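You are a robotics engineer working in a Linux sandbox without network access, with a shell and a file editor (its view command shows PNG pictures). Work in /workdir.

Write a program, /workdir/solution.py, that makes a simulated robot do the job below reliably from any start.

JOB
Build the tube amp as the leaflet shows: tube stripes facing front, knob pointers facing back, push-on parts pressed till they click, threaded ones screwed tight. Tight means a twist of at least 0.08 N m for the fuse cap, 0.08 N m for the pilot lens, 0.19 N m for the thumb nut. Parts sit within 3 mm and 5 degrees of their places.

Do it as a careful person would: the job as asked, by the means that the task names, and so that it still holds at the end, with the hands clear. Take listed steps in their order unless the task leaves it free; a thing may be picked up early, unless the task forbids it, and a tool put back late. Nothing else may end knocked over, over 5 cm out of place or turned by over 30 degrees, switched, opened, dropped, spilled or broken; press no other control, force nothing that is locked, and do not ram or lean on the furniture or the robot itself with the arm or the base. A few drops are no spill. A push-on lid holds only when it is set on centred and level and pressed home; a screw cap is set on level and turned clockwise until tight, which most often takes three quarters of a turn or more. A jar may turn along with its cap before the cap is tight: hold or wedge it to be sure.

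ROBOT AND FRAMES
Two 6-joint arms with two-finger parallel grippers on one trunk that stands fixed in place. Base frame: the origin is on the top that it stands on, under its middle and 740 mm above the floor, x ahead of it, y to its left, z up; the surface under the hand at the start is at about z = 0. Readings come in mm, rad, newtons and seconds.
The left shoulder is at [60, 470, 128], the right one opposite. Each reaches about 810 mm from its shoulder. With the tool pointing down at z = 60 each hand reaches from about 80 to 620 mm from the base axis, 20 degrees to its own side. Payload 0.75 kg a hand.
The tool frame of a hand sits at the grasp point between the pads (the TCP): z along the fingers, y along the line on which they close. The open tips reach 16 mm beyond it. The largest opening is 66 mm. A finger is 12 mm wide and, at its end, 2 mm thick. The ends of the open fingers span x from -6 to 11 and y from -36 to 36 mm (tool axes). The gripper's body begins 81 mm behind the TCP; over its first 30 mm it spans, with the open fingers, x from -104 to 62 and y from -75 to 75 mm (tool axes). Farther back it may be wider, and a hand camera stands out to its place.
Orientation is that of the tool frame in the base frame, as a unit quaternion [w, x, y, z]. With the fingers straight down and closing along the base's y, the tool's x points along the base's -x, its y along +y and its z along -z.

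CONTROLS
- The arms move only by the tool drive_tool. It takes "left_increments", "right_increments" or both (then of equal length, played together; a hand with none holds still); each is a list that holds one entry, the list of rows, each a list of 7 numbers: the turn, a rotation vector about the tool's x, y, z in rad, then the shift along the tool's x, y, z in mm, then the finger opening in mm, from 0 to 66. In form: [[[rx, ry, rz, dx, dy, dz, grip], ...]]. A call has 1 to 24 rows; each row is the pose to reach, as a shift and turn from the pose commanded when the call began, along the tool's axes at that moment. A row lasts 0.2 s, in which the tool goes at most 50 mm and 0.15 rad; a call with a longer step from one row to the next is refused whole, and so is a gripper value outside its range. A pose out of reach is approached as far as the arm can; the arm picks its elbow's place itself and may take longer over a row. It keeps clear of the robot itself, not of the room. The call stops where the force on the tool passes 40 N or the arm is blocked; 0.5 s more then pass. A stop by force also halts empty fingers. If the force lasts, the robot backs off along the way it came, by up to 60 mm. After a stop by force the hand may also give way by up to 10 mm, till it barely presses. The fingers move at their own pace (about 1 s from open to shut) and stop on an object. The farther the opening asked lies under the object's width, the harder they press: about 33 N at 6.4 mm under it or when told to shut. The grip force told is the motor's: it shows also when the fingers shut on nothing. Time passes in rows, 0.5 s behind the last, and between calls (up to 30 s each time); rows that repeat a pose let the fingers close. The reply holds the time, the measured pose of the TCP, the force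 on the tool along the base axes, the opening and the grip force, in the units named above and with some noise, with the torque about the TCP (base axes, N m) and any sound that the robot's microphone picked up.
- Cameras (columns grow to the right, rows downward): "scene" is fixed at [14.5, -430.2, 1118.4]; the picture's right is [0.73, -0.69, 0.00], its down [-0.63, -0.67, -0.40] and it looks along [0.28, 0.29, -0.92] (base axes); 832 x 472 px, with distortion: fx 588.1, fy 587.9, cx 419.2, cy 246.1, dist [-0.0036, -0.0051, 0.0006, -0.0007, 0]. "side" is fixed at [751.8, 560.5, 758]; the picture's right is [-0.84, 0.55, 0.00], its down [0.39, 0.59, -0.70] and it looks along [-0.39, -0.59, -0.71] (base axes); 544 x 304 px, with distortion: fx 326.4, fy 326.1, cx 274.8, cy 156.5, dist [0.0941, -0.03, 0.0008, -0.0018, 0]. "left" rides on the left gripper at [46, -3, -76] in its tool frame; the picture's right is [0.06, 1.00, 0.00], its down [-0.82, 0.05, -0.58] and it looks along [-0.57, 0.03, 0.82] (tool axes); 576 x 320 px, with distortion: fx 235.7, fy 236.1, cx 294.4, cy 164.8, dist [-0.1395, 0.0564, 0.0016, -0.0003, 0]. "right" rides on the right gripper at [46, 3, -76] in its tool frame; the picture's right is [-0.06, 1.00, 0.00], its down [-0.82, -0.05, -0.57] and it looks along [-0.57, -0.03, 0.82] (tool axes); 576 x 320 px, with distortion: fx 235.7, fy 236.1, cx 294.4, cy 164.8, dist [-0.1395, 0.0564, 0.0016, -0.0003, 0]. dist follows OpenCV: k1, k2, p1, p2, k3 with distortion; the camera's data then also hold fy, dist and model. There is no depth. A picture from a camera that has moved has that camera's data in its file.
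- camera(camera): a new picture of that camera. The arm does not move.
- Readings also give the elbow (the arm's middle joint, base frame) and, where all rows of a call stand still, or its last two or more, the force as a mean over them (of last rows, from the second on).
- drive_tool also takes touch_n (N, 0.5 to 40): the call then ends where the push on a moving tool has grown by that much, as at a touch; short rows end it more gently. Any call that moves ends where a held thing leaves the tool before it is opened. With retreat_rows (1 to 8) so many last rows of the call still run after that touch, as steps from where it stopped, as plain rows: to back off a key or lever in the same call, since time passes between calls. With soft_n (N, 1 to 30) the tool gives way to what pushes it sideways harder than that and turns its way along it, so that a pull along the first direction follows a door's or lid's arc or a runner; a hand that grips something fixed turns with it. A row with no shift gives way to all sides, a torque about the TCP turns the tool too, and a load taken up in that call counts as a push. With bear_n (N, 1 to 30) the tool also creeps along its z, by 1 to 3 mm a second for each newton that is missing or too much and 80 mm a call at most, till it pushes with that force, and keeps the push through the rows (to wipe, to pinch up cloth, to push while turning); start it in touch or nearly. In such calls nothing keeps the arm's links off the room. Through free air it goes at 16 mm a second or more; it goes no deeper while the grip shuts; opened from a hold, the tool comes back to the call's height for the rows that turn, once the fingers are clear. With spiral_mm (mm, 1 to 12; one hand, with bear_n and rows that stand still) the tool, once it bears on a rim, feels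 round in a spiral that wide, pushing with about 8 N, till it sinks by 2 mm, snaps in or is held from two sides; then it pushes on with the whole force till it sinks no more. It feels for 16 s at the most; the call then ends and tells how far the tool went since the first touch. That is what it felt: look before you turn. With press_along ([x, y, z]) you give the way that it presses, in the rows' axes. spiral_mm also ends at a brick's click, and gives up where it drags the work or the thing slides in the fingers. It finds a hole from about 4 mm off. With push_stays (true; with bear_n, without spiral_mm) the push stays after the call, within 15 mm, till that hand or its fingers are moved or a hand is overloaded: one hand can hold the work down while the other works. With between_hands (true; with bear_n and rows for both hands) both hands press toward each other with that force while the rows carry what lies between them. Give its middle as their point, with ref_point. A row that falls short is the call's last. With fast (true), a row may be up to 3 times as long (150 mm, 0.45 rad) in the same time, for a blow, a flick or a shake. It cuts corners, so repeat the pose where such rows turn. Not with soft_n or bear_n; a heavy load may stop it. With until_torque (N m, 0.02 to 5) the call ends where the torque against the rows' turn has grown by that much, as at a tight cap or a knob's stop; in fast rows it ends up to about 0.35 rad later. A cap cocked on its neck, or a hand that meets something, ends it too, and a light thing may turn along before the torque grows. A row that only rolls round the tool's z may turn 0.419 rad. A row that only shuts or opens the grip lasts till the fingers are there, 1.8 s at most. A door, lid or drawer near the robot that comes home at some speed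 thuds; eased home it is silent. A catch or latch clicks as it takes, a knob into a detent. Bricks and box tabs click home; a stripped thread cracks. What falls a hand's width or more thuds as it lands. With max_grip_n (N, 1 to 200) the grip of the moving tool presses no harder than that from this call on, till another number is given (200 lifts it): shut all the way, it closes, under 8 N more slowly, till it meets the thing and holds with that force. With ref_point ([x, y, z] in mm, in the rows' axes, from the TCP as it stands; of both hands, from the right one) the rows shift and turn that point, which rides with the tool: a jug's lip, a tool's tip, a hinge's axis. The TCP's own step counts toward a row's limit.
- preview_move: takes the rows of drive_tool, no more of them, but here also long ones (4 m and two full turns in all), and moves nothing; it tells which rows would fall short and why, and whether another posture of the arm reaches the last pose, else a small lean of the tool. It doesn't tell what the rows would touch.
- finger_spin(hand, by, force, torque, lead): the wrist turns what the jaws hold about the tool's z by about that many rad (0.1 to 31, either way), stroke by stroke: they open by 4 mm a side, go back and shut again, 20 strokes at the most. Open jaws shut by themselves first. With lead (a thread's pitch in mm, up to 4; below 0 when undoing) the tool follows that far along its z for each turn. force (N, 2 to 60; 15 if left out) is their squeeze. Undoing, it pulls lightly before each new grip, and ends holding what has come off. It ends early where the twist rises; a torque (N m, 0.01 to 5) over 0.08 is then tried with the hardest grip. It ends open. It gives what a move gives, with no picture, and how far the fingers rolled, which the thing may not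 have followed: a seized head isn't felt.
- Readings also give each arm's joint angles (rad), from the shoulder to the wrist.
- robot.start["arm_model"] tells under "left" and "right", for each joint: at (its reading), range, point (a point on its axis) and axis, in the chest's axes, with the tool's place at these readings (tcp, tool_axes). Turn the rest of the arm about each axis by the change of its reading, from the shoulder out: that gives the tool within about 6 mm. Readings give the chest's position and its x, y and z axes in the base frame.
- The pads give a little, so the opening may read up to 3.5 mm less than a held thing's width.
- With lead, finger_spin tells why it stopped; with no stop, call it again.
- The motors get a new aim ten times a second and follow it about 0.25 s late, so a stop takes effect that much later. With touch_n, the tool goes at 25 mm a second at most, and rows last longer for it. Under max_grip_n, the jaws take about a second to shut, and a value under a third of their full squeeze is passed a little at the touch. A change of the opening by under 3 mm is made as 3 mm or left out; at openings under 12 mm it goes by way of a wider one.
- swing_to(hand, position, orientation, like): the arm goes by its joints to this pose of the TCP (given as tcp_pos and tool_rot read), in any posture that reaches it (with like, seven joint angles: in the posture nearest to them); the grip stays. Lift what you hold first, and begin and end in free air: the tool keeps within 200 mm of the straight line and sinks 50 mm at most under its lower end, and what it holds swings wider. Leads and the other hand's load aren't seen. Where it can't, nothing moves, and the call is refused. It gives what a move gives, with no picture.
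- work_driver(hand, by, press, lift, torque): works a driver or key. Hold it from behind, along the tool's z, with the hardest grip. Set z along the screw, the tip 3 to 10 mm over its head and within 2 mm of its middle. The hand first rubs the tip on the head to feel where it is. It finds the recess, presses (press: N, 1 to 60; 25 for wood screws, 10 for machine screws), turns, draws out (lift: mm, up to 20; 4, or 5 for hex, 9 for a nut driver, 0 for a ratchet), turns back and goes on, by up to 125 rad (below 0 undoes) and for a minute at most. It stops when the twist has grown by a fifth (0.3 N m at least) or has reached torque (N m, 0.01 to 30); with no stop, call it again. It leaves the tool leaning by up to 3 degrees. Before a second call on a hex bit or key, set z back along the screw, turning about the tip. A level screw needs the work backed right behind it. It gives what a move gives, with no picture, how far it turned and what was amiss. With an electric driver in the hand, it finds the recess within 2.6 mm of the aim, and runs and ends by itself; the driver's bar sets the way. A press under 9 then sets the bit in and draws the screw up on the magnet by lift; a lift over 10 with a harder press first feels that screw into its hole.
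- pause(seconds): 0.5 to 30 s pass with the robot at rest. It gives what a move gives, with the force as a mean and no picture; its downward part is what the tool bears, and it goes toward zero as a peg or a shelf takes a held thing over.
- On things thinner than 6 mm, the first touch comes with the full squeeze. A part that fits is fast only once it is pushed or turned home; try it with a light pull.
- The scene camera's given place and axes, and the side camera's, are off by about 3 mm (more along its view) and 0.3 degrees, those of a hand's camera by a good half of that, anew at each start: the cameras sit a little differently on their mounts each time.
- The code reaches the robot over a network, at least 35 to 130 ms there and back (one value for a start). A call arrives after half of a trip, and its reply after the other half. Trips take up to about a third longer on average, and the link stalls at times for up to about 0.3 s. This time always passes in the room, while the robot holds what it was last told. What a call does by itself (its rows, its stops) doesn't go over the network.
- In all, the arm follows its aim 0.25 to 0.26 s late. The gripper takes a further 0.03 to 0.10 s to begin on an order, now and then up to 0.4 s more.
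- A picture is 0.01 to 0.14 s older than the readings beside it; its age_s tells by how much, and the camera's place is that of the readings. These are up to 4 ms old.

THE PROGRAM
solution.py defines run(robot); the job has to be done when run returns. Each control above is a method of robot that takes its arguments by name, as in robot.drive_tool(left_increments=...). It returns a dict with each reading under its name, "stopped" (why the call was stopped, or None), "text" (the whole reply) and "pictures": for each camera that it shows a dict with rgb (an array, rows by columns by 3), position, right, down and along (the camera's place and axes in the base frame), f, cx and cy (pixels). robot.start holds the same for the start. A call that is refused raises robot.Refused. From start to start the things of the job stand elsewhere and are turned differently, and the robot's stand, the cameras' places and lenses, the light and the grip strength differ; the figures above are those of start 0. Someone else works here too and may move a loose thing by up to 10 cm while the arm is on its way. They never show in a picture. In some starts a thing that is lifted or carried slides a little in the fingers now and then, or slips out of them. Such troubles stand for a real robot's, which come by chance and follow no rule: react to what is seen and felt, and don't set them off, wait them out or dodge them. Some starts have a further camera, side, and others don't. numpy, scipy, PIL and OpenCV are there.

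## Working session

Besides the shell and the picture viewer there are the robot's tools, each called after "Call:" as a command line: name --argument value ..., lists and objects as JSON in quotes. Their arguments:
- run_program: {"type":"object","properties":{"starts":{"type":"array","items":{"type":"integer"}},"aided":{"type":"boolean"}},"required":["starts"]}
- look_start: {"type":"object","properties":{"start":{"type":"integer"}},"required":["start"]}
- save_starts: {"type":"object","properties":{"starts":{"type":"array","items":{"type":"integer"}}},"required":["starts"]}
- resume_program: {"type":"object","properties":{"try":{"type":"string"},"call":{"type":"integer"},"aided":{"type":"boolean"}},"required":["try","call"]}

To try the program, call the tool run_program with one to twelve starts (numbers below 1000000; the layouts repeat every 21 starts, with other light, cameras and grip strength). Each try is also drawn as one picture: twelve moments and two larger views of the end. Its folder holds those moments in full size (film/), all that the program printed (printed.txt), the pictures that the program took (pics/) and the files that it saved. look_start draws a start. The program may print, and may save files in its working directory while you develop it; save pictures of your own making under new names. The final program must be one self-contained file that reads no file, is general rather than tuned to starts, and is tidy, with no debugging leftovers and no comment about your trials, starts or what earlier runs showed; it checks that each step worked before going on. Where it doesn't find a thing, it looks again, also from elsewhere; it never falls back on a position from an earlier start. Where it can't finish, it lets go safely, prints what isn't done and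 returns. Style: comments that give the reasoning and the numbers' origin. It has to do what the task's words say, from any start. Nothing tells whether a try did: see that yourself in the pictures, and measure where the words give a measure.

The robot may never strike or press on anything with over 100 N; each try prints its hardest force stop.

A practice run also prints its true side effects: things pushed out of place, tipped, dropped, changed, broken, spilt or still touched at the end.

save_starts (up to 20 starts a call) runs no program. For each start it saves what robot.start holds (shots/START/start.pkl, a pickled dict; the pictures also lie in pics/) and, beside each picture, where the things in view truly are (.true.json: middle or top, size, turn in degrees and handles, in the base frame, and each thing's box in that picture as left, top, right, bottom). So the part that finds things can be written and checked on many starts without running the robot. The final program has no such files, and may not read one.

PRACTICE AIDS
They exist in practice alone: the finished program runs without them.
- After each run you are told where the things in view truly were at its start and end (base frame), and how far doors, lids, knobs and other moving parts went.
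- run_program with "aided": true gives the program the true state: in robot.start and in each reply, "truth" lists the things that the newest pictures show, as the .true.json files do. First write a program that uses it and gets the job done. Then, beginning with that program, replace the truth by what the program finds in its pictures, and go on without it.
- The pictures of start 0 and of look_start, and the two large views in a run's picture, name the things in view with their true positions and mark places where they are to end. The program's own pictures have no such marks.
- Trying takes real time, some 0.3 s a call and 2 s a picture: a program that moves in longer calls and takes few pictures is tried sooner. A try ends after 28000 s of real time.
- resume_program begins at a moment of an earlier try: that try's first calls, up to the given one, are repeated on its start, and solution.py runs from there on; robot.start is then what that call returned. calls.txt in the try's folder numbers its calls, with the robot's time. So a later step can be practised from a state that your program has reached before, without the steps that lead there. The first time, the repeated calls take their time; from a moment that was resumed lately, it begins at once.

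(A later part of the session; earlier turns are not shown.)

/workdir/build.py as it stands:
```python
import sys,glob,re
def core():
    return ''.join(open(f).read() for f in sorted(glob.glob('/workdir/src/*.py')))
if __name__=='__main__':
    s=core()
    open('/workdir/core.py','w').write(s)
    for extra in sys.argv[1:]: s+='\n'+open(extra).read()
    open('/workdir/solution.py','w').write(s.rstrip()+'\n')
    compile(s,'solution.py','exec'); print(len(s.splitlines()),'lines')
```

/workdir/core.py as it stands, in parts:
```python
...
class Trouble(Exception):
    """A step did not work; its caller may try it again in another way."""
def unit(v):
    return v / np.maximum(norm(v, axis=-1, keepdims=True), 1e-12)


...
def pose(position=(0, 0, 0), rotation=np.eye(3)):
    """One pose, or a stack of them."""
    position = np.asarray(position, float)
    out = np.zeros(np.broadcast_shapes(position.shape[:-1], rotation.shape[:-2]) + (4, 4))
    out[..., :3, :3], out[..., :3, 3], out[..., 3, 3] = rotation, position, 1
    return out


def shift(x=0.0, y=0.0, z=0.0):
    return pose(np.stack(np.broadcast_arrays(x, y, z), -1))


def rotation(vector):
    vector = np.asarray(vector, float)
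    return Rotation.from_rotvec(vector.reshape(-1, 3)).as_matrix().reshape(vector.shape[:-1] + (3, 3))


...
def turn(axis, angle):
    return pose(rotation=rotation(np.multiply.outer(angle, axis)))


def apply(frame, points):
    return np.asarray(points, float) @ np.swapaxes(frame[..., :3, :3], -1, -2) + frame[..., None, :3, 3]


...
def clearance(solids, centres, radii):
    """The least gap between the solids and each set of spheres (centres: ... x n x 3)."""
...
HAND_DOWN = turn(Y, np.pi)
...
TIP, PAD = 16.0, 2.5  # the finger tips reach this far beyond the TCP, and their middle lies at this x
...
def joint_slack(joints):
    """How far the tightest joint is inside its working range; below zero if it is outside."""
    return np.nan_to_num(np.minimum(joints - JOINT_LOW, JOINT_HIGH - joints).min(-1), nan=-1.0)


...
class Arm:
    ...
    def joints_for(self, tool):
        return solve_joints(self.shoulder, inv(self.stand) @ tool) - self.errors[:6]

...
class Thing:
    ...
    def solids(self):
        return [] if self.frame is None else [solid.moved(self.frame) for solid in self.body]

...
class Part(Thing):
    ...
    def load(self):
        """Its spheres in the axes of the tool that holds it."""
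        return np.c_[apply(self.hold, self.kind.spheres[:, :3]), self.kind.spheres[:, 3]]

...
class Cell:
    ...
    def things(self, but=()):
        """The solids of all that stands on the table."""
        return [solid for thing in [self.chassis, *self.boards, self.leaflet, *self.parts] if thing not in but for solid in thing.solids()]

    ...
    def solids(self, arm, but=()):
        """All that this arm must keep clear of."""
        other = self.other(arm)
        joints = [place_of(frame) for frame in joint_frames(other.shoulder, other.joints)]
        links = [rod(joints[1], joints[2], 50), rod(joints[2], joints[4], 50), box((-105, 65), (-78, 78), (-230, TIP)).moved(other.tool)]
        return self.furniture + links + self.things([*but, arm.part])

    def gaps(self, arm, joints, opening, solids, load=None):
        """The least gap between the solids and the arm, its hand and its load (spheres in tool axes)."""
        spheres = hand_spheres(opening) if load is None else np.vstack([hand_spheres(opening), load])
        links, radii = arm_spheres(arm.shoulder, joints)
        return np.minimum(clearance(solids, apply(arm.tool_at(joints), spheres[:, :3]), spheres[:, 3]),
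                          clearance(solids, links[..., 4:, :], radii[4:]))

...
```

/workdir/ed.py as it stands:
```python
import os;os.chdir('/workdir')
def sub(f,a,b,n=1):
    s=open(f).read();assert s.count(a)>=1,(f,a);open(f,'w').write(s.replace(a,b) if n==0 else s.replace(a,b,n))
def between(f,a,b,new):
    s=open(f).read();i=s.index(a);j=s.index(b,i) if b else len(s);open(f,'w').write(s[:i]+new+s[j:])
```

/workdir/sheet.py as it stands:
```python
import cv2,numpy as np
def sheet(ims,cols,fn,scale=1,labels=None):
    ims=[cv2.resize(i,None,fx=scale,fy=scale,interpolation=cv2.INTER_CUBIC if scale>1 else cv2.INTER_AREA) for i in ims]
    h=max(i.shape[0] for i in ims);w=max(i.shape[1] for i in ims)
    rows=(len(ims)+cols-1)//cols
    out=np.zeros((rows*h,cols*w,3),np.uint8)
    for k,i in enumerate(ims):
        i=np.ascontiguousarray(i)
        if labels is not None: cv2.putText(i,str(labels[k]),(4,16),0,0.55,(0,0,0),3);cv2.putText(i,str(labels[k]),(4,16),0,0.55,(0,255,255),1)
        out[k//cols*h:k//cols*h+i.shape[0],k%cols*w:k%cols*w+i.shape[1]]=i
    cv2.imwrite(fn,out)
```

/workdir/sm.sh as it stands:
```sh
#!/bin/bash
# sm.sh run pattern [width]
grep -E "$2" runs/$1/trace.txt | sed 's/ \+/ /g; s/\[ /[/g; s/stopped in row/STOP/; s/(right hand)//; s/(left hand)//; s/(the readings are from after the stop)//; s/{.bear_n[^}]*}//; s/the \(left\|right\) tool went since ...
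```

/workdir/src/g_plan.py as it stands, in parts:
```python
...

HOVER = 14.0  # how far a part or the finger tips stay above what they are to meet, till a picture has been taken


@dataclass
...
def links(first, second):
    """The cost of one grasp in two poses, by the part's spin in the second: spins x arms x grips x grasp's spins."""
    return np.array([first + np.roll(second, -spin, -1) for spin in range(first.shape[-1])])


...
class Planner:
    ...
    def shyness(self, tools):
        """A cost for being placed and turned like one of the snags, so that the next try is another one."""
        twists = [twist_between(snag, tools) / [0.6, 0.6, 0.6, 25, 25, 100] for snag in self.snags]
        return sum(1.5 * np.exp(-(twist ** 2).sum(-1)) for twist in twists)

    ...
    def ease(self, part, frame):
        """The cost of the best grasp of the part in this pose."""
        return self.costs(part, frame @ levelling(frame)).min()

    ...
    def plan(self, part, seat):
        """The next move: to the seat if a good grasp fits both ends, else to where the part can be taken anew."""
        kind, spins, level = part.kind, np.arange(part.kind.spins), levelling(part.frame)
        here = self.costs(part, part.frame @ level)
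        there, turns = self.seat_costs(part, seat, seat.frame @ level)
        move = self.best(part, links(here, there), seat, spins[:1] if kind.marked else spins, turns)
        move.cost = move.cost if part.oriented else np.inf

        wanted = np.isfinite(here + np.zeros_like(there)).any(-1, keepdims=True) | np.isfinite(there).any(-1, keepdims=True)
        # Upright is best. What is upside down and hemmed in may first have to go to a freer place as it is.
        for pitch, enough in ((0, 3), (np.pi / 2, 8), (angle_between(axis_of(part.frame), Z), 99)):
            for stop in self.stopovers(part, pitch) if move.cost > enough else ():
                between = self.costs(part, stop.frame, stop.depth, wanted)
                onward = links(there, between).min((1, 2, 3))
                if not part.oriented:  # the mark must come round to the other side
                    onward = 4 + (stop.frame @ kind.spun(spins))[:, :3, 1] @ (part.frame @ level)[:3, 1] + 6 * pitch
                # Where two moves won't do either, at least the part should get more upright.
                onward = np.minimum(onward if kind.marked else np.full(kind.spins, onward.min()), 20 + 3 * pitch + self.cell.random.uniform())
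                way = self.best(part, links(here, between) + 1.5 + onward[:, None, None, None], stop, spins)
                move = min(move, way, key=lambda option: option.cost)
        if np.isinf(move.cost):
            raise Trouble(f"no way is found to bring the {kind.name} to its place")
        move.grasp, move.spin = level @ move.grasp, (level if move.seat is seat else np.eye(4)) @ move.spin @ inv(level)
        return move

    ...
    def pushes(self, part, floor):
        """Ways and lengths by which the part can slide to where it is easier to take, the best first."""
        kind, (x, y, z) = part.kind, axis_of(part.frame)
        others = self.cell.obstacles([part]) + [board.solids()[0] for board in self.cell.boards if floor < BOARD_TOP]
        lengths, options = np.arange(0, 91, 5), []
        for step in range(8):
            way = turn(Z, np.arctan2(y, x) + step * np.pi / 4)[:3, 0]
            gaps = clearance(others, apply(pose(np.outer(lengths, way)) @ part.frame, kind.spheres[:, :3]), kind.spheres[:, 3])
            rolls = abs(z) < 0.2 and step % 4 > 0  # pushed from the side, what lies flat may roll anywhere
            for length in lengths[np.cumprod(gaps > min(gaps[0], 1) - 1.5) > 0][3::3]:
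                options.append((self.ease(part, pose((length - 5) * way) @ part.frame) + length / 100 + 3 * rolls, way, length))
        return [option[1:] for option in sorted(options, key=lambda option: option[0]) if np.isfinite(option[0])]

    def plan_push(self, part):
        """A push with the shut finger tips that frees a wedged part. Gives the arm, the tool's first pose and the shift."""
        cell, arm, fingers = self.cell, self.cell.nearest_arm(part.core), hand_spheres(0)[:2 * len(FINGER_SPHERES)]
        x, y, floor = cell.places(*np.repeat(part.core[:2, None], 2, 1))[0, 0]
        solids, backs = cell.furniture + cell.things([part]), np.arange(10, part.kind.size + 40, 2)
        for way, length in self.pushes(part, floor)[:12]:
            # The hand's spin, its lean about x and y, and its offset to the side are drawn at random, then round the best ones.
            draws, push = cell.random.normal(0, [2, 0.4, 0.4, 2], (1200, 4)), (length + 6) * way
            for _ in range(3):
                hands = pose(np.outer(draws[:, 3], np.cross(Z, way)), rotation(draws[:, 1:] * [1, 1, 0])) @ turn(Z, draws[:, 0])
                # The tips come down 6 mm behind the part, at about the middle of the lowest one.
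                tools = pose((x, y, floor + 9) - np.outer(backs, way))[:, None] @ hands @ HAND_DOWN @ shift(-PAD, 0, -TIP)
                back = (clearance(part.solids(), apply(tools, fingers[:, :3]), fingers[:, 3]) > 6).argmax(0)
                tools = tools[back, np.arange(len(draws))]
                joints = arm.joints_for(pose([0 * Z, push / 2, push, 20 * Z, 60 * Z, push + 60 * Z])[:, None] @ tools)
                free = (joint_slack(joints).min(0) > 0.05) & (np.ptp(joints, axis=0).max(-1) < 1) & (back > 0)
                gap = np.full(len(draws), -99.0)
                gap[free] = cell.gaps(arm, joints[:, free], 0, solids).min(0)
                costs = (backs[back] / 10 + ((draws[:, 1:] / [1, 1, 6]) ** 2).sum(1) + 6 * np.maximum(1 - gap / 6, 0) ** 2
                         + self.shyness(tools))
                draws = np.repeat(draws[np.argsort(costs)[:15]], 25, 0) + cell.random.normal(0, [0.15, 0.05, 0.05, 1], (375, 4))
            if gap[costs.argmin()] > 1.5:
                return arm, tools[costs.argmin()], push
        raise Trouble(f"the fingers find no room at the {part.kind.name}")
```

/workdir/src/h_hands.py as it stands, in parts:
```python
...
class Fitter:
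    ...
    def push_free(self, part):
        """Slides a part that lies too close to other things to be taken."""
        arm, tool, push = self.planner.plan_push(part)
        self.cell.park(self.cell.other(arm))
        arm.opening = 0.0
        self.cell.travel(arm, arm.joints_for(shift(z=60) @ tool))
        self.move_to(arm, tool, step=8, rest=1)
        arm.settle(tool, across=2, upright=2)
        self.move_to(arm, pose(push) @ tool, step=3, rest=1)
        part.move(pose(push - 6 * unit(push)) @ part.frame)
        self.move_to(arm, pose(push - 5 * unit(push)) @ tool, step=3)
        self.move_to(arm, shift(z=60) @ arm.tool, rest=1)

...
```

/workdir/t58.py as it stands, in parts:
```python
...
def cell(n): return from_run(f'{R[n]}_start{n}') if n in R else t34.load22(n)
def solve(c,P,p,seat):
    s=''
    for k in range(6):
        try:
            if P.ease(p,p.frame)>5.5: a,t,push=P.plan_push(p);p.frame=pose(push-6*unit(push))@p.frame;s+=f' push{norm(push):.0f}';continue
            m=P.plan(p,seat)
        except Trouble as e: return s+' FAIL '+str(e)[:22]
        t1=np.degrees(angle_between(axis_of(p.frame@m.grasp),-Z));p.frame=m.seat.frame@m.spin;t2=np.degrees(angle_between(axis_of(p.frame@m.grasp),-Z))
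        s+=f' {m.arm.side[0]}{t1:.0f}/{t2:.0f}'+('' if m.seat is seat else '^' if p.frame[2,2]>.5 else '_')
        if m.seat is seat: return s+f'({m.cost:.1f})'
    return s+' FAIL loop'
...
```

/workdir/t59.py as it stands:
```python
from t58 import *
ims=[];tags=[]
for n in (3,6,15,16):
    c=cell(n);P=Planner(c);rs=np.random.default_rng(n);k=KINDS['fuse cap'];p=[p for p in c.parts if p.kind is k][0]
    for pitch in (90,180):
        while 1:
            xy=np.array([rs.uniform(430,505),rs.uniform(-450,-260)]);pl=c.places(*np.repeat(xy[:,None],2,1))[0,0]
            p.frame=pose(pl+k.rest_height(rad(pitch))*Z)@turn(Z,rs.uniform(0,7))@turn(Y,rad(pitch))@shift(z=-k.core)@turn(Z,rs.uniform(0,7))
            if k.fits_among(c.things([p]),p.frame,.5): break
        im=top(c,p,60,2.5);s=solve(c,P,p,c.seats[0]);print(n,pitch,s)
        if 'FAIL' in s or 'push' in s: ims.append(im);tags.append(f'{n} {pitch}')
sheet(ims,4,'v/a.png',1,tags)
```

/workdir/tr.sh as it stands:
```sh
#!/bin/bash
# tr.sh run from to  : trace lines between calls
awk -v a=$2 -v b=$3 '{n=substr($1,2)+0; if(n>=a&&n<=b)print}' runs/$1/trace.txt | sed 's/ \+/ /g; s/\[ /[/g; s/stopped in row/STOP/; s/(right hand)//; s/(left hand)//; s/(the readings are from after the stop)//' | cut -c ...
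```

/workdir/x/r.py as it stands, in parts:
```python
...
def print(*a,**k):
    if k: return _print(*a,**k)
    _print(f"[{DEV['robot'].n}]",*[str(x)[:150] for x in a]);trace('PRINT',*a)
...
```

View /workdir/v/a.png

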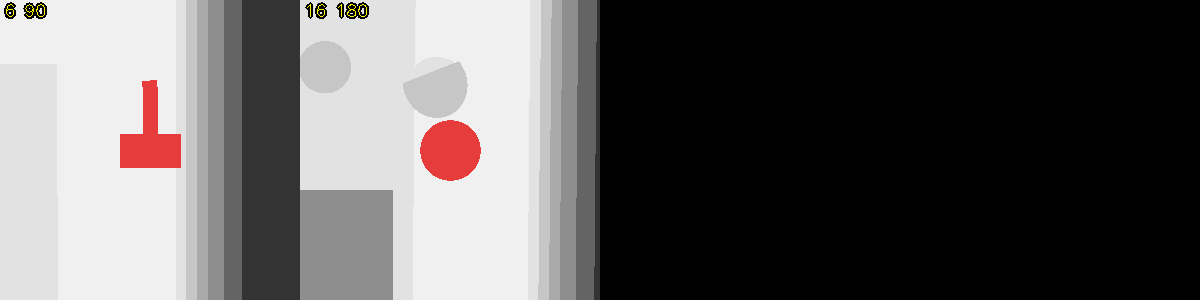

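```bash
cd /workdir; cat > /tmp/e.py <<'E'
from ed import *
G='src/g_plan.py';H='src/h_hands.py'
between(G,'''        solids, backs = cell.furniture + cell.things([part])''','''        raise Trouble(f"the fingers find no room''','''        solids, backs = cell.furniture + cell.things([part]), np.arange(8, part.kind.size + 40, 1.5)
        for way, length in self.pushes(part, floor)[:12]:
            # The hand's spin, its lean about x and y, its offset to the side and its lift are drawn at random, then round the best ones.
            draws, push = cell.random.normal(0, [2, 0.4, 0.4, 2, 8], (1200, 5)), (length + PUSH_GAP) * way
            for _ in range(4):
                # The lower the tips the better, but between a round part and a wall there is room only higher up.
                lifts = np.minimum(np.abs(draws[:, 4]), max(min(part.core[2] - floor, 16), 3))
                hands = (pose(np.outer(draws[:, 3], np.cross(Z, way)) + np.outer(lifts, Z), rotation(draws[:, 1:4] * [1, 1, 0]))
                         @ turn(Z, draws[:, 0]))
                tools = pose((x, y, floor + 6) - np.outer(backs, way))[:, None] @ hands @ HAND_DOWN @ shift(-PAD, 0, -TIP)
                back = (clearance(part.solids(), apply(tools, fingers[:, :3]), fingers[:, 3]) > PUSH_GAP).argmax(0)
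                tools = tools[back, np.arange(len(draws))]
                joints = arm.joints_for(pose([0 * Z, push / 2, push, 20 * Z, 60 * Z, push + 60 * Z])[:, None] @ tools)
                free = (joint_slack(joints).min(0) > 0.05) & (np.ptp(joints, axis=0).max(-1) < 1) & (back > 0)
                gap = np.full(len(draws), -99.0)
                gap[free] = cell.gaps(arm, joints[:, free], 0, solids).min(0)
                costs = (backs[back] / 10 + ((draws[:, 1:] / [1, 1, 6, 12]) ** 2).sum(1) + 6 * np.maximum(1 - gap / 6, 0) ** 2
                         + self.shyness(tools))
                draws = np.repeat(draws[np.argsort(costs)[:15]], 25, 0) + cell.random.normal(0, [0.15, 0.05, 0.05, 1, 1.5], (375, 5))
            if gap[costs.argmin()] > 1:
                return arm, tools[costs.argmin()], push
''')
sub(G,'''till a picture has been taken
''','''till a picture has been taken
PUSH_GAP = 3.0  # how far behind a part the tips come down to push it
''')
sub(H,'pose(push - 6 * unit(push))','pose(push - PUSH_GAP * unit(push))')
E
python3 /tmp/e.py; python3 build.py; sed -i 's/push-6\*unit/push-3*unit/' t58.py; python3 t59.py; (python3 t58.py s 0 1 2 3 4 5 6 7 8 > /tmp/a.txt & python3 t58.py s 9 10 11 12 13 14 15 16 18 > /tmp/b.txt; wait); cat /tmp/a.txt /tmp/b.txt
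```

```text
2146 lines
3 90  r30/30_ l45/45(3.2)
3 180  r15/15_ l45/45_ l45/45(3.2)
6 90  FAIL the fingers find no ro
6 180  r15/15_ l45/45_ l45/45(3.2)
15 90  r30/60^ r15/15(0.6)
15 180  r15/15_ l45/45_ r30/60(3.2)
16 90  r10/10_ l0/0_ r30/60(3.0)
16 180  push18 r0/0_ r45/45_ r30/30_ l0/0_ r45/45^ FAIL loop
0 5d 20s pil90@478,-399 r15/15_ r45/45^ r0/0(0.6) | pil140@491,-277 r20/30_ r30/60^ r0/0(0.6) | kno95@471,-272 r5/0_ r45/45(1.8) | kno180@494,-444 r15/15_ r45/45_ r45/45(1.7) | thu90@476,-377 r0/0_ r45/45(2.6) | thu180@466,-281 r45/45_ r45/45(2.5)
1 -175d 32s pil90@468,-269 r0/0_ l60/30(3.2) | pil140@455,-300 push18 r35/15_ l45/45^ r15/15(0.6) | kno95@486,-397 r11/0_ l60/30(2.1) | kno180@442,-266 r45/45_ l60/30(2.1) | thu90@433,-350 push33 r45/45(3.9) | thu180@493,-353 r0/0_ l45/45_ l45/45(2.9)
2 -90d 52s pil90@450,-393 r0/0_ r60/30(2.6) | pil140@451,-325 push18 r5/45_ r60/30(2.5) | kno95@462,-323 r36/60(3.6) | kno180@456,-353 r45/45_ r45/45(1.7) | thu90@454,-274 push18 r18/15_ l45/45(2.3) | thu180@438,-430 FAIL the fingers find no ro
3 165d 32s pil90@436,-405 r15/15_ l45/45(3.1) | pil140@437,-368 r21/30_ l60/30(2.9) | kno95@485,-428 r11/10_ l10/0_ l45/45(1.8) | kno180@451,-327 r15/15_ l45/45_ l60/30(1.5) | thu90@430,-265 r15/15_ l30/60^ r15/15(0.8) | thu180@480,-273 r15/15_ l45/45_ r45/45(3.2)
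4 -84d 19s pil90@495,-347 r15/15_ r45/45(2.8) | pil140@462,-300 r10/60_ r45/45(2.8) | kno95@483,-271 r11/10_ r60/30(1.8) | kno180@467,-356 r45/45_ l45/45(1.7) | thu90@456,-407 push18 r30/60^ l0/0(0.5) | thu180@457,-418 r45/45_ r45/45(2.5)
5 -15d 14s pil90@490,-296 r30/60(4.1) | pil140@434,-260 r8/45_ r60/30(2.8) | kno95@463,-265 r5/0_ r60/30(1.5) | kno180@472,-398 r30/60_ r45/45(1.7) | thu90@481,-285 r46/45(3.8) | thu180@495,-446 r30/60_ r45/45(2.3)
6 -90d 25s pil90@504,-330 push18 r0/0_ r60/30(2.7) | pil140@481,-427 r11/60_ l45/45^ r15/15(0.6) | kno95@434,-411 push63 r5/0_ r45/45(1.8) | kno180@487,-347 r30/60_ r30/60(2.8) | thu90@440,-366 push48 r30/60^ l0/0(0.5) | thu180@461,-281 r45/45_ l60/30(2.9)
7 179d 32s pil90@477,-280 r18/15_ l60/30(3.1) | pil140@490,-361 r35/15_ l60/30(3.1) | kno95@449,-365 r50/45^ r0/0(0.0) | kno180@505,-299 r45/45_ l45/45(2.0) | thu90@446,-420 push18 r46/45(3.1) | thu180@433,-352 r45/45_ r45/45(2.5)
8 -84d 17s pil90@455,-262 r15/15_ r45/45(2.8) | pil140@495,-376 r20/30_ r45/45(2.8) | kno95@438,-359 r5/0_ r45/45^ r0/0(0.0) | kno180@444,-413 r45/45_ l45/45(1.7) | thu90@498,-421 r10/0_ l45/45(2.3) | thu180@431,-416 r45/45_ l45/45(2.3)
9 -169d 29s pil90@495,-396 push33 push18 r45/45^ r0/0(0.5) | pil140@484,-276 r5/45_ r30/60^ r0/0(0.5) | kno95@432,-367 push48 r40/60^ r0/0(0.0) | kno180@454,-316 r45/45_ r45/45(2.6) | thu90@451,-301 r0/0_ r45/45(2.6) | thu180@496,-277 r45/45_ r45/45(2.5)
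10 9d 28s pil90@502,-411 r15/15_ l0/0_ r45/45^ r0/0(0.6) | pil140@462,-268 r5/45_ r45/45_ l15/15_ r45/45^ r0/0(0.6) | kno95@469,-389 r10/15_ r15/15_ l0/0_ r45/45(1.9) | kno180@455,-321 r45/45_ l15/15_ r45/45(2.1) | thu90@495,-336 r45/45(3.2) | thu180@440,-403 r45/46_ l45/45(3.0)
11 -178d 30s pil90@440,-355 r30/60^ l15/15(0.6) | pil140@441,-274 r14/45_ r30/60^ l15/15(0.6) | kno95@480,-353 r11/0_ r0/0_ r45/45^ r0/0(0.0) | kno180@456,-338 r30/60_ r60/30(1.7) | thu90@495,-426 r30/60(4.7) | thu180@436,-280 push18 r45/45_ r45/45(2.5)
12 6d 17s pil90@449,-270 r45/45^ r15/15(1.8) | pil140@456,-406 r36/15_ r45/45(3.0) | kno95@497,-287 r14/15_ r60/30(1.5) | kno180@465,-274 r30/60_ r60/30(1.6) | thu90@480,-270 r15/15_ r45/45(2.3) | thu180@435,-272 r45/45_ r45/45(2.3)
13 -90d 35s pil90@436,-270 push18 push18 push18 push18 push18 push18 FAIL loop | pil140@498,-263 r8/45_ r45/45(2.8) | kno95@436,-367 r35/60(2.3) | kno180@485,-261 r45/45_ r0/0_ r0/0_ r45/45^ r0/0(0.0) | thu90@503,-428 FAIL the fingers find no ro | thu180@485,-389 r45/45_ l45/45(2.6)
14 -179d 23s pil90@478,-346 push18 push18 r18/15_ r60/30(2.9) | pil140@479,-310 r20/30_ r60/30(2.9) | kno95@447,-326 r5/0_ r45/45^ r0/0(0.0) | kno180@465,-281 r45/45_ r60/30(1.6) | thu90@480,-444 FAIL the fingers find no ro | thu180@444,-415 r45/45_ r45/45(2.6)
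15 0d 27s pil90@482,-295 r18/15_ l45/45^ r15/15(0.7) | pil140@473,-422 push18 r14/45_ l45/45^ r15/15(0.8) | kno95@464,-265 r10/15_ l45/45^ r15/15(0.3) | kno180@472,-271 r0/0_ r45/45_ l45/45(2.5) | thu90@455,-277 push33 r30/60(3.8) | thu180@487,-301 r0/0_ r45/45_ l45/45(3.5)
16 6d 35s pil90@480,-419 push18 r30/60(4.4) | pil140@502,-393 push18 r35/15_ l45/45^ r15/15(0.6) | kno95@481,-339 r25/30_ r30/30_ l45/45^ r15/15(0.2) | kno180@481,-298 r0/0_ r45/45_ r30/30_ r30/30_ l45/45^ r15/15(0.2) | thu90@495,-278 r15/15_ l45/45(2.7) | thu180@479,-449 r15/15_ l45/45_ l45/45(2.9)
18 -90d 17s pil90@460,-314 push33 r15/15_ r60/30(2.7) | pil140@503,-343 FAIL the fingers find no ro | kno95@466,-427 push18 r35/60(2.6) | kno180@498,-281 r45/45_ r60/30(1.9) | thu90@485,-322 r31/60^ l0/0(0.5) | thu180@499,-425 r30/60_ l45/45(2.6)
```

```bash
cd /workdir; cat > /tmp/e.py <<'E'
from ed import *
G='src/g_plan.py'
sub(G,'''        for pitch, enough in ((0, 3)''','''        upright = np.full(here.shape, np.inf)
        for pitch, enough in ((0, 3)''')
sub(G,'''                # Where two moves won't do either, at least the part should get more upright.
                onward = np.minimum(onward if kind.marked else np.full(kind.spins, onward.min()), 20 + 3 * pitch + self.cell.random.uniform())
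''','''                # Where two moves won't do either, the part should get upright, or to where it can be set upright.
                upright = upright if pitch else np.minimum(upright, between)
                detour = 20 + 3 * pitch + min(links(upright, between).min(), 5) / 2 + self.cell.random.uniform(0, 0.5)
                onward = np.minimum(onward if kind.marked else np.full(kind.spins, onward.min()), detour)
''')
sub(G,'''                options.append((self.ease(part, pose((length - 5) * way) @ part.frame) + length / 100 + 3 * rolls, way, length))
''','''                ease = max(self.ease(part, pose(slid * way) @ part.frame) for slid in (length - 4, length + 2))
                options.append((ease + length / 100 + 3 * rolls, way, length))
''')
E
python3 /tmp/e.py; python3 build.py; (python3 t58.py s 10 16 > /tmp/a.txt & python3 t58.py s 13 11 > /tmp/b.txt; wait); cat /tmp/a.txt /tmp/b.txt;  ./sm.sh 033_start10 "SEAT [2-5] |knob|CHECK_SEATED|SET_IN|PRESS" 150 | sed -n '/SEAT 2/,/SEAT 5/p'
```

```text
2150 lines
10 9d 24s pil90@502,-411 r15/15_ l0/0_ r45/45^ r0/0(0.6) | pil140@462,-268 r5/45_ r45/45_ l15/15_ r45/45^ r0/0(0.6) | kno95@469,-389 r10/15_ l45/45^ r15/15(0.2) | kno180@455,-321 r45/45_ l45/45^ r15/15(0.2) | thu90@495,-336 r45/45(3.2) | thu180@440,-403 r45/46_ l45/45(3.0)
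16 6d 32s pil90@480,-419 push18 r30/60(4.4) | pil140@502,-393 push18 r35/15_ l45/45^ r15/15(0.6) | kno95@481,-339 r10/15_ l45/45^ r15/15(0.2) | kno180@481,-298 r0/0_ r45/45_ r30/30_ l45/45^ r15/15(0.2) | thu90@495,-278 r15/15_ l45/45(2.7) | thu180@479,-449 r15/15_ l45/45_ l45/45(2.7)
13 -90d 15s pil90@436,-270 push18 r45/45(3.1) | pil140@498,-263 r8/45_ r45/45(2.8) | kno95@436,-367 r35/60(2.3) | kno180@485,-261 r30/60_ l30/60^ r0/0(0.0) | thu90@503,-428 FAIL the fingers find no ro | thu180@485,-389 r45/45_ l45/45(2.6)
11 -178d 32s pil90@440,-355 r30/60^ l15/15(0.6) | pil140@441,-274 r14/45_ r30/60^ l15/15(0.6) | kno95@480,-353 r11/0_ r45/45^ r0/0(0.0) | kno180@456,-338 r30/60_ r60/30(1.7) | thu90@495,-426 r30/60(4.7) | thu180@436,-280 push18 r45/45_ r45/45(2.5)
[278] SEAT 2 knob
[282] EXAMINE knob v2 [163, 23, 82]
[282] INSPECT knob@[309. -322. 18.] ax[0. 0. 100.] TRUE-est [-2.6 -0.8 0.7] tilt 0/0 yaw 1
[282] PLAN knob right cost 0.0 tilt 0/0 at [0. -0. 14.5] to seat stroke 0.9
[311] SET_IN rel[-0.6 -0.2 -4.2] tilt0.4 yaw-0
[316] PRESS True rel[-0.8 0.1 -5.3] tilt0.5 yaw0
[319] CHECK_SEATED -0.0 rel[0. 0.1 -0. ] tilt0.3 yaw4 TRUE-est [-0.7 -1.2 0. ] tilt 0/0 yaw 0
[319] SEAT 3 knob
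[325] EXAMINE knob v2 [158, 27, 81]
[325] INSPECT knob@[368. -322. 19.] ax[-0. -0. 100.] TRUE-est [-1.7 -1. 0.2] tilt 0/0 yaw -1
[325] PLAN knob right cost 0.0 tilt 0/0 at [-0. 0. 14.5] to seat stroke 1.2
[340] SET_IN rel[0.5 -0.3 0.6] tilt0.3 yaw-0
[344] PRESS True rel[0.7 0. -1.2] tilt0.3 yaw-0
[347] CHECK_SEATED -0.3 rel[0.1 0.1 -0.3] tilt0.4 yaw0 TRUE-est [-0.2 -1.4 0.3] tilt 0/0 yaw -0
[347] SEAT 4 knob
[352] EXAMINE knob v2 [155, 25, 80]
[352] INSPECT knob@[232. -307. 19.] ax[0. 0. 100.] TRUE-est [-1.2 -0.1 0.4] tilt 0/0 yaw -1
[352] PLAN knob right cost 0.0 tilt 0/0 at [0. -0. 14.5] to seat stroke 0.5
[370] SET_IN rel[0.3 -0.8 -0.2] tilt0.9 yaw0
[375] PRESS True rel[0.1 -1.5 -1.8] tilt0.2 yaw0
[378] CHECK_SEATED 0.0 rel[0. 0. 0.] tilt0.2 yaw-1 TRUE-est [0.2 -1.5 -0. ] tilt 0/0 yaw 0
[378] SEAT 5 small tube
```

```bash
cd /workdir; ./tr.sh 033_start10 283 319 175
```

```text
[283] r grip>travel 14 t681 p[-28.7 -272.9 58. ] w33.0 F[7.3 4.7 -0.2] Tz-0.08/0.07 
[284] look r 
[284] SIGHT True 0.97 moved [-0.7 0.4 0.8 -0.3 0.4 0.1] TRUE-est [-2.4 -1.3 0.6] tilt 0/1 yaw -0
[285] r grip>move_to 1 t682 p[-29.4 -272.6 47.6] w33.0 F[-0.3 -0.6 3.2] Tz-0.00/0.00 
[286] r grip>move_to 4 t683 p[-29.9 -272.1 30.9] w33.0 F[2.2 0.9 5. ] Tz0.05/-0.05 
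[287] r grip>set_fingers 1 t684 p[-30.2 -272.3 30.2] w20.5 F[0.7 0.4 7.8] Tz-0.00/0.00 
[288] r pick>move_to 4 t685 p[-29.8 -272.8 49.4] w20.5 F[-1.1 0.2 -6.6] Tz-0.00/0.01 
[289] r set_in>travel 19 t690 p[33.2 -71.7 102.8] w20.5 F[-7.3 -9.1 -2.3] Tz0.04/-0.03 
[290] look r tracked
[290] SIGHT True 0.92 moved [-0.6 -0.6 0.7 -0.1 -0.6 -0.4] TRUE-est [-0.3 -1.8 1.7] tilt 0/1 yaw -1
[291] r set_in>settle 2 t691 p[34. -69.5 97.3] w20.5 F[1.1 3. 4.2] Tz-0.02/0.02 
[292] look r tracked
[292] SIGHT True 0.95 moved [-0. -0.1 -0. -0.1 -0.1 -0.2] TRUE-est [0.3 -1.2 1.3] tilt 1/0 yaw -1
[293] r set_in>settle 2 t692 p[33.1 -71.4 97.2] w20.5 F[0.6 1.3 -2.6] Tz0.06/-0.06 
[294] r set_in>settle 2 t693 p[33. -69.7 97.3] w20.5 F[4.3 4. -0.5] Tz-0.06/0.06 
[295] r set_in>move_to 7 t695 p[34.7 -68.2 92. ] w20.5 F[3. 3.4 14. ] Tz-0.03/0.03 
[296] r bring>set_in 3 t696 p[34.6 -68.2 92.1] w20.5 F[-4.8 -4.2 3.9] Tz0.06/-0.06 
[297] r set_in>feel_for_hole 2 {'bear_n': 8, 'spiral_mm': 2, 'press_along': [0.01, 0.01, 1.0]} t714 p[35. -68.5 91.6] w20.6 F[-6.1 -6.2 13.7] Tz0.07/-0.07 the right tool went 
[298] r set_in>move_to 4 t715 p[36.6 -67. 91.2] w20.6 F[-1.3 1. 26.5] Tz0.07/-0.08 
[299] r bring>set_in 6 t717 p[36.3 -66.8 87.7] w19.8 F[2. 2.2 34.2] Tz0.03/-0.03 
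[300] r set_in>feel_for_hole 2 {'bear_n': 8, 'spiral_mm': 2, 'press_along': [0.02, 0.02, 1.0]} t734 p[36.3 -67.2 87.2] w19.7 F[-3.8 -8.1 6.8] Tz-0.03/0.03 the right tool went 
[301] r set_in>relax 1 t734 p[35. -65.9 87.3] w19.7 F[-5.1 -6.4 0.1] Tz0.02/-0.02 
[302] r set_in>move_to 3 t735 p[35. -63.7 95.1] w19.7 F[-2.2 -3.6 -5.5] Tz-0.02/0.02 
[303] r set_in>settle 2 t736 p[32.7 -67.8 92.5] w19.7 F[6.9 10.7 0.9] Tz0.02/-0.02 
[304] r set_in>settle 2 t737 p[34. -70.9 96.3] w19.7 F[7.8 10.5 0.9] Tz0.01/-0.01 
[305] look r tracked
[305] SIGHT True 0.94 moved [-0.1 -0.2 2. -0.7 0.7 1. ] TRUE-est [0.9 -2.5 5.1] tilt 1/0 yaw 4
[306] r set_in>settle 2 t738 p[33.5 -71.1 97.9] w19.7 F[-4.3 -5.2 -3.7] Tz-0.03/0.03 
[307] r set_in>settle 2 t740 p[35.3 -70.8 97.9] w19.7 F[-5.2 -6.1 0. ] Tz0.05/-0.05 
[308] r set_in>settle 2 t740 p[35.2 -70.7 95. ] w19.7 F[-2. -2.6 1. ] Tz-0.06/0.06 
[309] r set_in>move_to 6 t742 p[33.5 -69.8 89.2] w19.7 F[2.4 1.4 3.4] Tz-0.05/0.05 
[310] r set_in>move_to 4 t744 p[33.9 -70.7 82.4] w19.7 F[0.7 2. 3.4] Tz0.05/-0.05 
[311] r bring>set_in 3 t745 p[33.9 -70.9 77.5] w19.7 F[-4. -5.3 2.3] Tz-0.02/0.02 
[311] SET_IN rel[-0.6 -0.2 -4.2] tilt0.4 yaw-0
[312] r push_on>press 4 t746 p[33.7 -71. 77.6] w19.7 F[-2.3 -3.1 -0.7] Tz-0.03/0.03 
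[313] r push_on>press 5 t748 p[33.7 -70.9 77.3] w19.7 F[-2.9 -3.9 5.5] Tz0.00/0.00 
[314] r push_on>press 5 t749 p[33.7 -70.8 77.1] w19.6 F[-2.5 -2.4 13.4] Tz0.01/-0.01 
[315] r push_on>press 4 t750 p[33.6 -70.6 76.3] w19.6 F[4.7 10.4 28.4] Tz0.04/-0.04 heard: snap
[316] r press>relax 4 t752 p[33.8 -70.6 76.4] w19.6 F[-3.1 -2.5 -1.5] Tz-0.06/0.06 
[316] PRESS True rel[-0.8 0.1 -5.3] tilt0.5 yaw0
[317] r open_and_rise>set_fingers 1 t753 p[33.8 -70.6 76.4] w31.6 F[-2.9 -3.2 -1.7] Tz0.01/-0.01 
[318] r open_and_rise>move_to 4 t754 p[33.9 -71.1 98.4] w31.6 F[-0.7 -0.2 -5.9] Tz-0.03/0.03 
[319] look r tracked
[319] SIGHT True 0.96 moved [0.3 -0.1 3.8 0. 0.1 -0. ] rel[0. 0.1 -0. ] tilt0.3 yaw4 TRUE-est [-0.7 -1.2 0. ] tilt 0/0 yaw 0
[319] CHECK_SEATED -0.0 rel[0. 0.1 -0. ] tilt0.3 yaw4 TRUE-est [-0.7 -1.2 0. ] tilt 0/0 yaw 0
[319] SEAT 3 knob
```

```bash
cd /workdir; cat > t60.py <<'E'
from lv import *
rows=[]
for f in sorted(glob.glob('runs/0[23]*/log.pkl')):
    try: d=pickle.load(open(f,'rb'))
    except Exception: continue
    if not d['log'] or 'parts' not in d['log'][0]: continue
    for l in d['log']:
        for p in l['parts']:
            if p['hold'] is not None and p['kind']==sys.argv[1] and p['marked']:
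                y=p['hold'][1,:3];rows.append((f[5:-8],l['call'],np.degrees(np.arctan2(y[1],y[0]))%360,l['width']))
last={}
for r in rows: last.setdefault((r[0],round(r[2]/10)),[]).append(r)
for v in sorted(last.values(),key=lambda v:v[-1][2]%30): print(f"{v[-1][2]%30:.1f} ({v[-1][2]:.0f}) w",*sorted({x[3] for x in v}),end=' | ')
E
python3 t60.py knob; echo; python3 t60.py "power tube"
```

```text
Traceback (most recent call last):
  File "/workdir/t60.py", line 6, in <module>
    if not d['log'] or 'parts' not in d['log'][0]: continue
           ~^^^^^^^
TypeError: list indices must be integers or slices, not str
Traceback (most recent call last):
  File "/workdir/t60.py", line 6, in <module>
    if not d['log'] or 'parts' not in d['log'][0]: continue
           ~^^^^^^^
TypeError: list indices must be integers or slices, not str
```

```bash
cd /workdir; sed -i "s#runs/0\[23\]\*/log.pkl#runs/03*/log.pkl#" t60.py; python3 t60.py knob; echo; python3 t60.py "power tube"
```

```text
0.2 (0) w 21.0 | 2.1 (62) w 20.5 20.6 | 2.2 (122) w 20.6 | 8.6 (189) w 20.6 | 9.6 (40) w 20.8 | 9.7 (220) w 21.0 | 9.7 (220) w 20.7 | 9.8 (280) w 20.6 | 10.1 (40) w 20.8 | 10.3 (220) w 21.0 | 10.4 (40) w 20.8 | 10.5 (251) w 20.3 | 10.7 (251) w 20.4 | 10.8 (131) w 20.9 | 17.7 (288) w 20.3 | 18.2 (228) w 20.9 | 19.2 (109) w 20.3 | 19.6 (350) w 20.6 | 19.7 (110) w 20.3 | 19.8 (230) w 20.8 | 19.8 (320) w 21.0 | 20.3 (20) w 20.3 | 20.3 (170) w 20.5 | 20.5 (231) w 20.8 | 22.3 (52) w 20.9 | 27.4 (207) w 20.5 | 28.3 (298) w 20.6 | 29.4 (209) w 19.7 20.5 | 
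0.3 (90) w 27.4 | 7.6 (98) w 27.0 | 9.5 (219) w 27.0 | 9.8 (310) w 26.6 | 10.1 (220) w 27.2 | 10.4 (310) w 26.8 | 10.9 (221) w 27.1 27.2 | 20.2 (50) w 26.9 | 20.3 (80) w 27.2 | 21.2 (171) w 27.3 | 21.8 (202) w 27.0 | 27.6 (208) w 27.0 | 29.9 (90) w 27.0 | 
```

```bash
cd /workdir; ./tr.sh 033_start5 806 832 150; ./sm.sh 033_start5 "PLAN_STROKE|STROKE|TROUBLE|SEAT" 100 | sed -n '/SEAT 17/,$p' | head -70
```

```text
[806] r bring>set_in 6 t1651 p[-21.9 -0.3 173.2] w45.2 F[6.4 9.9 10.9] Tz-0.04/0.05 
[806] SET_IN rel[0.3 0.4 -0.5] tilt0.3 yaw0
[807] r open_and_rise>set_fingers 1 t1652 p[-23.5 -0.7 173.2] w56.2 F[-1.6 -5.5 -1.7] Tz-0.01/0.00 
[808] r open_and_rise>move_to 4 t1653 p[-25.7 -0.4 200.3] w56.2 F[-5.4 -12.6 -5.7] Tz-0.02/0.01 
[809] look r tracked
[809] SIGHT True 0.94 moved [-0. 0.1 0.2 0. 0.1 -0. ] rel[0. 0.1 -0. ] tilt0.1 yaw0 TRUE-est [0.7 -1. 0. ] tilt 0/0 yaw -0
[809] CHECK_SEATED -0.0 rel[0. 0.1 -0. ] tilt0.1 yaw0 TRUE-est [0.7 -1. 0. ] tilt 0/0 yaw -0
[809] SEAT 17 thumb nut
[810] r look_from_best>travel 19 t1658 p[-94. -303.5 52.2] w56.2 F[1.7 1.3 3.9] Tz-0.02/-0.02 
[811] look r 
[812] r look_from_best>travel 14 t1661 p[-127.3 -330.5 57.9] w56.2 F[-0.9 7.9 -0.7] Tz0.03/-0.11 right hand out of reach, approached as far as the arm
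[813] look r 
[813] EXAMINE thumb nut v2 [163, 14, 100]
[813] INSPECT thumb nut@[117. -329. 9.] ax[0. -0. 100.] 
[813] PLAN thumb nut right cost 0.5 tilt 0/0 at [-0. -0. 13.5] to seat stroke 5.4
[814] r grip>travel 13 t1664 p[-112.3 -337.9 71.6] w35.2 F[0.7 7.1 0.1] Tz0.02/-0.04 right hand out of reach, approached as far as the arm can: row 7 
[815] look r 
[815] SIGHT True 0.84 moved [-0.3 -0.1 0. -0.2 -0.2 -0. ] 
[816] r grip>move_to 5 t1666 p[-96.1 -334.2 41.3] w35.2 F[0.3 2.6 4.6] Tz0.01/-0.01 right hand out of reach, approached as far as the arm can: row 5 (
[817] r grip>move_to 4 t1667 p[-96.1 -334.2 41.2] w35.2 F[0.4 1.5 4. ] Tz0.02/-0.02 right hand out of reach, approached as far as the arm can: row 1 (
[818] r grip>settle 3 t1668 p[-96.1 -334.4 41.1] w35.2 F[0.1 2.2 4.5] Tz-0.04/0.04 right hand out of reach, approached as far as the arm can: row 1 (r
[819] r grip>settle 3 t1668 p[-96.1 -334.5 41. ] w35.2 F[-0.1 2.4 3. ] Tz-0.01/0.01 right hand out of reach, approached as far as the arm can: row 1 (
[820] r grip>settle 3 t1669 p[-96. -334.6 40.9] w35.2 F[-0.4 1.6 3.2] Tz-0.04/0.04 right hand out of reach, approached as far as the arm can: row 1 (r
[821] r grip>settle 3 t1670 p[-96.1 -334.7 40.8] w35.2 F[-0.3 1. 2.7] Tz-0.04/0.04 right hand out of reach, approached as far as the arm can: row 1 (r
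[822] r grip>set_fingers 1 t1671 p[-96.1 -334.9 40.4] w0.0 F[1.9 4.2 0.6] Tz0.03/-0.03 
[823] r open_and_rise>set_fingers 1 t1672 p[-96.1 -335. 40.3] w36.0 F[1. 3. 0.4] Tz-0.02/0.02 
[824] r open_and_rise>move_to 2 t1673 p[-96. -334.7 46.5] w36.0 F[1.5 0.7 -7.1] Tz0.03/-0.03 
[824] FILL TROUBLE the fingers missed the thumb nut
[824] PRINT Trouble: the fingers missed the thumb nut.
[825] r park>travel 15 t1677 p[44.2 -534.8 303.4] w36.0 F[0.5 1.4 -5.4] Tz0.01/-0.02 
[826] SEAT 17 thumb nut
[827] r look_from_best>travel 16 t1682 p[229.6 -273.8 47.8] w36.0 F[2.2 -1.7 3.5] Tz-0.07/0.22 
[828] look r 
[829] r look_from_best>travel 20 t1687 p[214.4 -227.1 75.9] w36.0 F[-9.6 -4.5 -1.6] Tz-0.01/-0.02 
[830] r look_from_best>travel 9 t1690 p[236.7 -195.4 50.4] w36.0 F[2.3 3.1 3.6] Tz-0.02/-0.11 
[831] look r 
[831] EXAMINE thumb nut v2 [156, 16, 100]
[831] INSPECT thumb nut@[473. -313. 10.] ax[26. 1. 96.] 
[831] PLAN thumb nut right cost 1.5 tilt 3/15 at [-0.6 0.1 13.4] to seat stroke 1.9
[832] r grip>travel 20 t1695 p[240.8 -206.6 117.6] w36.0 F[9.7 6.5 1. ] Tz0.01/-0.07 
[809] SEAT 17 thumb nut
[824] FILL TROUBLE the fingers missed the thumb nut
[826] SEAT 17 thumb nut
[864] STROKE False rel[-0.2 -1.2 4.7] tilt0.6 yaw-41
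[866] PLAN_STROKE right cost 0.4 tilt 0 stroke 5.4
[875] STROKE False rel[-0.1 -0.1 3.6] tilt0.5 yaw9
[877] PLAN_STROKE right cost 0.4 tilt 0 stroke 5.4
[888] STROKE False rel[-0.2 -0.6 2. ] tilt0.1 yaw59
[890] PLAN_STROKE left cost 0.4 tilt 0 stroke 5.2
[902] STROKE False rel[0.3 -0. 3. ] tilt0.5 yaw120
[904] PLAN_STROKE left cost 0.4 tilt 0 stroke 5.4
[915] STROKE False rel[-0.4 0.4 1.7] tilt0.5 yaw170
[917] PLAN_STROKE left cost 0.4 tilt 0 stroke 5.2
[927] STROKE False rel[-0.3 0.6 1.2] tilt0.5 yaw-130
[929] PLAN_STROKE right cost 0.4 tilt 0 stroke 5.2
[943] STROKE False rel[-0.1 0.3 1.4] tilt0.7 yaw-70
[945] PLAN_STROKE right cost 0.4 tilt 0 stroke 5.4
[955] STROKE True rel[0.8 0. 0.1] tilt0.2 yaw44
[956] STROKE True rel[0.9 0. 0.1] tilt0.1 yaw42
[959] CHECK_SEATED -0.3 rel[-0.5 0.1 -0.3] tilt0.2 yaw42 
[959] SEAT 18 thumb nut
[976] FILL TROUBLE the fingers missed the thumb nut
[979] SEAT 18 thumb nut
[996] FILL TROUBLE the fingers missed the thumb nut
[998] SEAT 18 thumb nut
[1026] STROKE False rel[0.9 0.5 3.5] tilt0.1 yaw59
[1028] PLAN_STROKE right cost 0.9 tilt 15 stroke 2.4
[1041] STROKE False rel[3. -0.4 4.2] tilt0.9 yaw-80
[1043] PLAN_STROKE right cost 0.9 tilt 15 stroke 2.6
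[1053] STROKE False rel[2.8 -0.3 3.9] tilt0.9 yaw130
[1055] PLAN_STROKE right cost 0.9 tilt 15 stroke 2.6
[1068] STROKE False rel[2.8 -0.5 3.3] tilt0.1 yaw-20
[1070] PLAN_STROKE right cost 0.9 tilt 15 stroke 2.6
[1079] STROKE False rel[2.6 -0.2 3.1] tilt0.3 yaw-170
[1081] PLAN_STROKE right cost 0.9 tilt 15 stroke 2.8
[1090] STROKE False rel[2.7 -0.3 2.4] tilt0.7 yaw29
[1092] PLAN_STROKE right cost 0.8 tilt 15 stroke 2.8
[1101] STROKE False rel[2.8 -0.7 1.6] tilt0.1 yaw-131
[1103] PLAN_STROKE right cost 0.8 tilt 15 stroke 2.8
[1112] STROKE False rel[2.3 -0.3 1.7] tilt0.3 yaw69
[1114] PLAN_STROKE right cost 0.9 tilt 15 stroke 2.8
[1127] STROKE False rel[2.9 -0.4 1.5] tilt0.5 yaw-91
[1129] PLAN_STROKE right cost 0.9 tilt 15 stroke 2.8
[1138] STROKE False rel[2.3 0. 0.9] tilt0.7 yaw109
[1140] PLAN_STROKE right cost 0.9 tilt 15 stroke 2.8
[1151] STROKE False rel[2.3 -0.3 0.3] tilt0.3 yaw-51
[1153] PLAN_STROKE right cost 1.1 tilt 15 stroke 2.8
[1166] STROKE False rel[1.8 -0.1 -1.1] tilt0.5 yaw149
[1168] PLAN_STROKE right cost 1.1 tilt 15 stroke 2.8
[1179] STROKE False rel[2.3 -0.5 -0.6] tilt0.8 yaw-11
[1181] PLAN_STROKE right cost 1.1 tilt 15 stroke 2.8
[1190] STROKE False rel[-0.4 0.5 -0.1] tilt0.1 yaw-170
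[1192] PLAN_STROKE right cost 0.9 tilt 15 stroke 2.8
[1200] STROKE True rel[1.3 0.6 1. ] tilt0.4 yaw-172
[1201] STROKE True rel[1.3 0.6 1. ] tilt0.4 yaw-175
[1204] CHECK_SEATED -0.4 rel[0.7 0.2 -0.4] tilt0.2 yaw-175 
```

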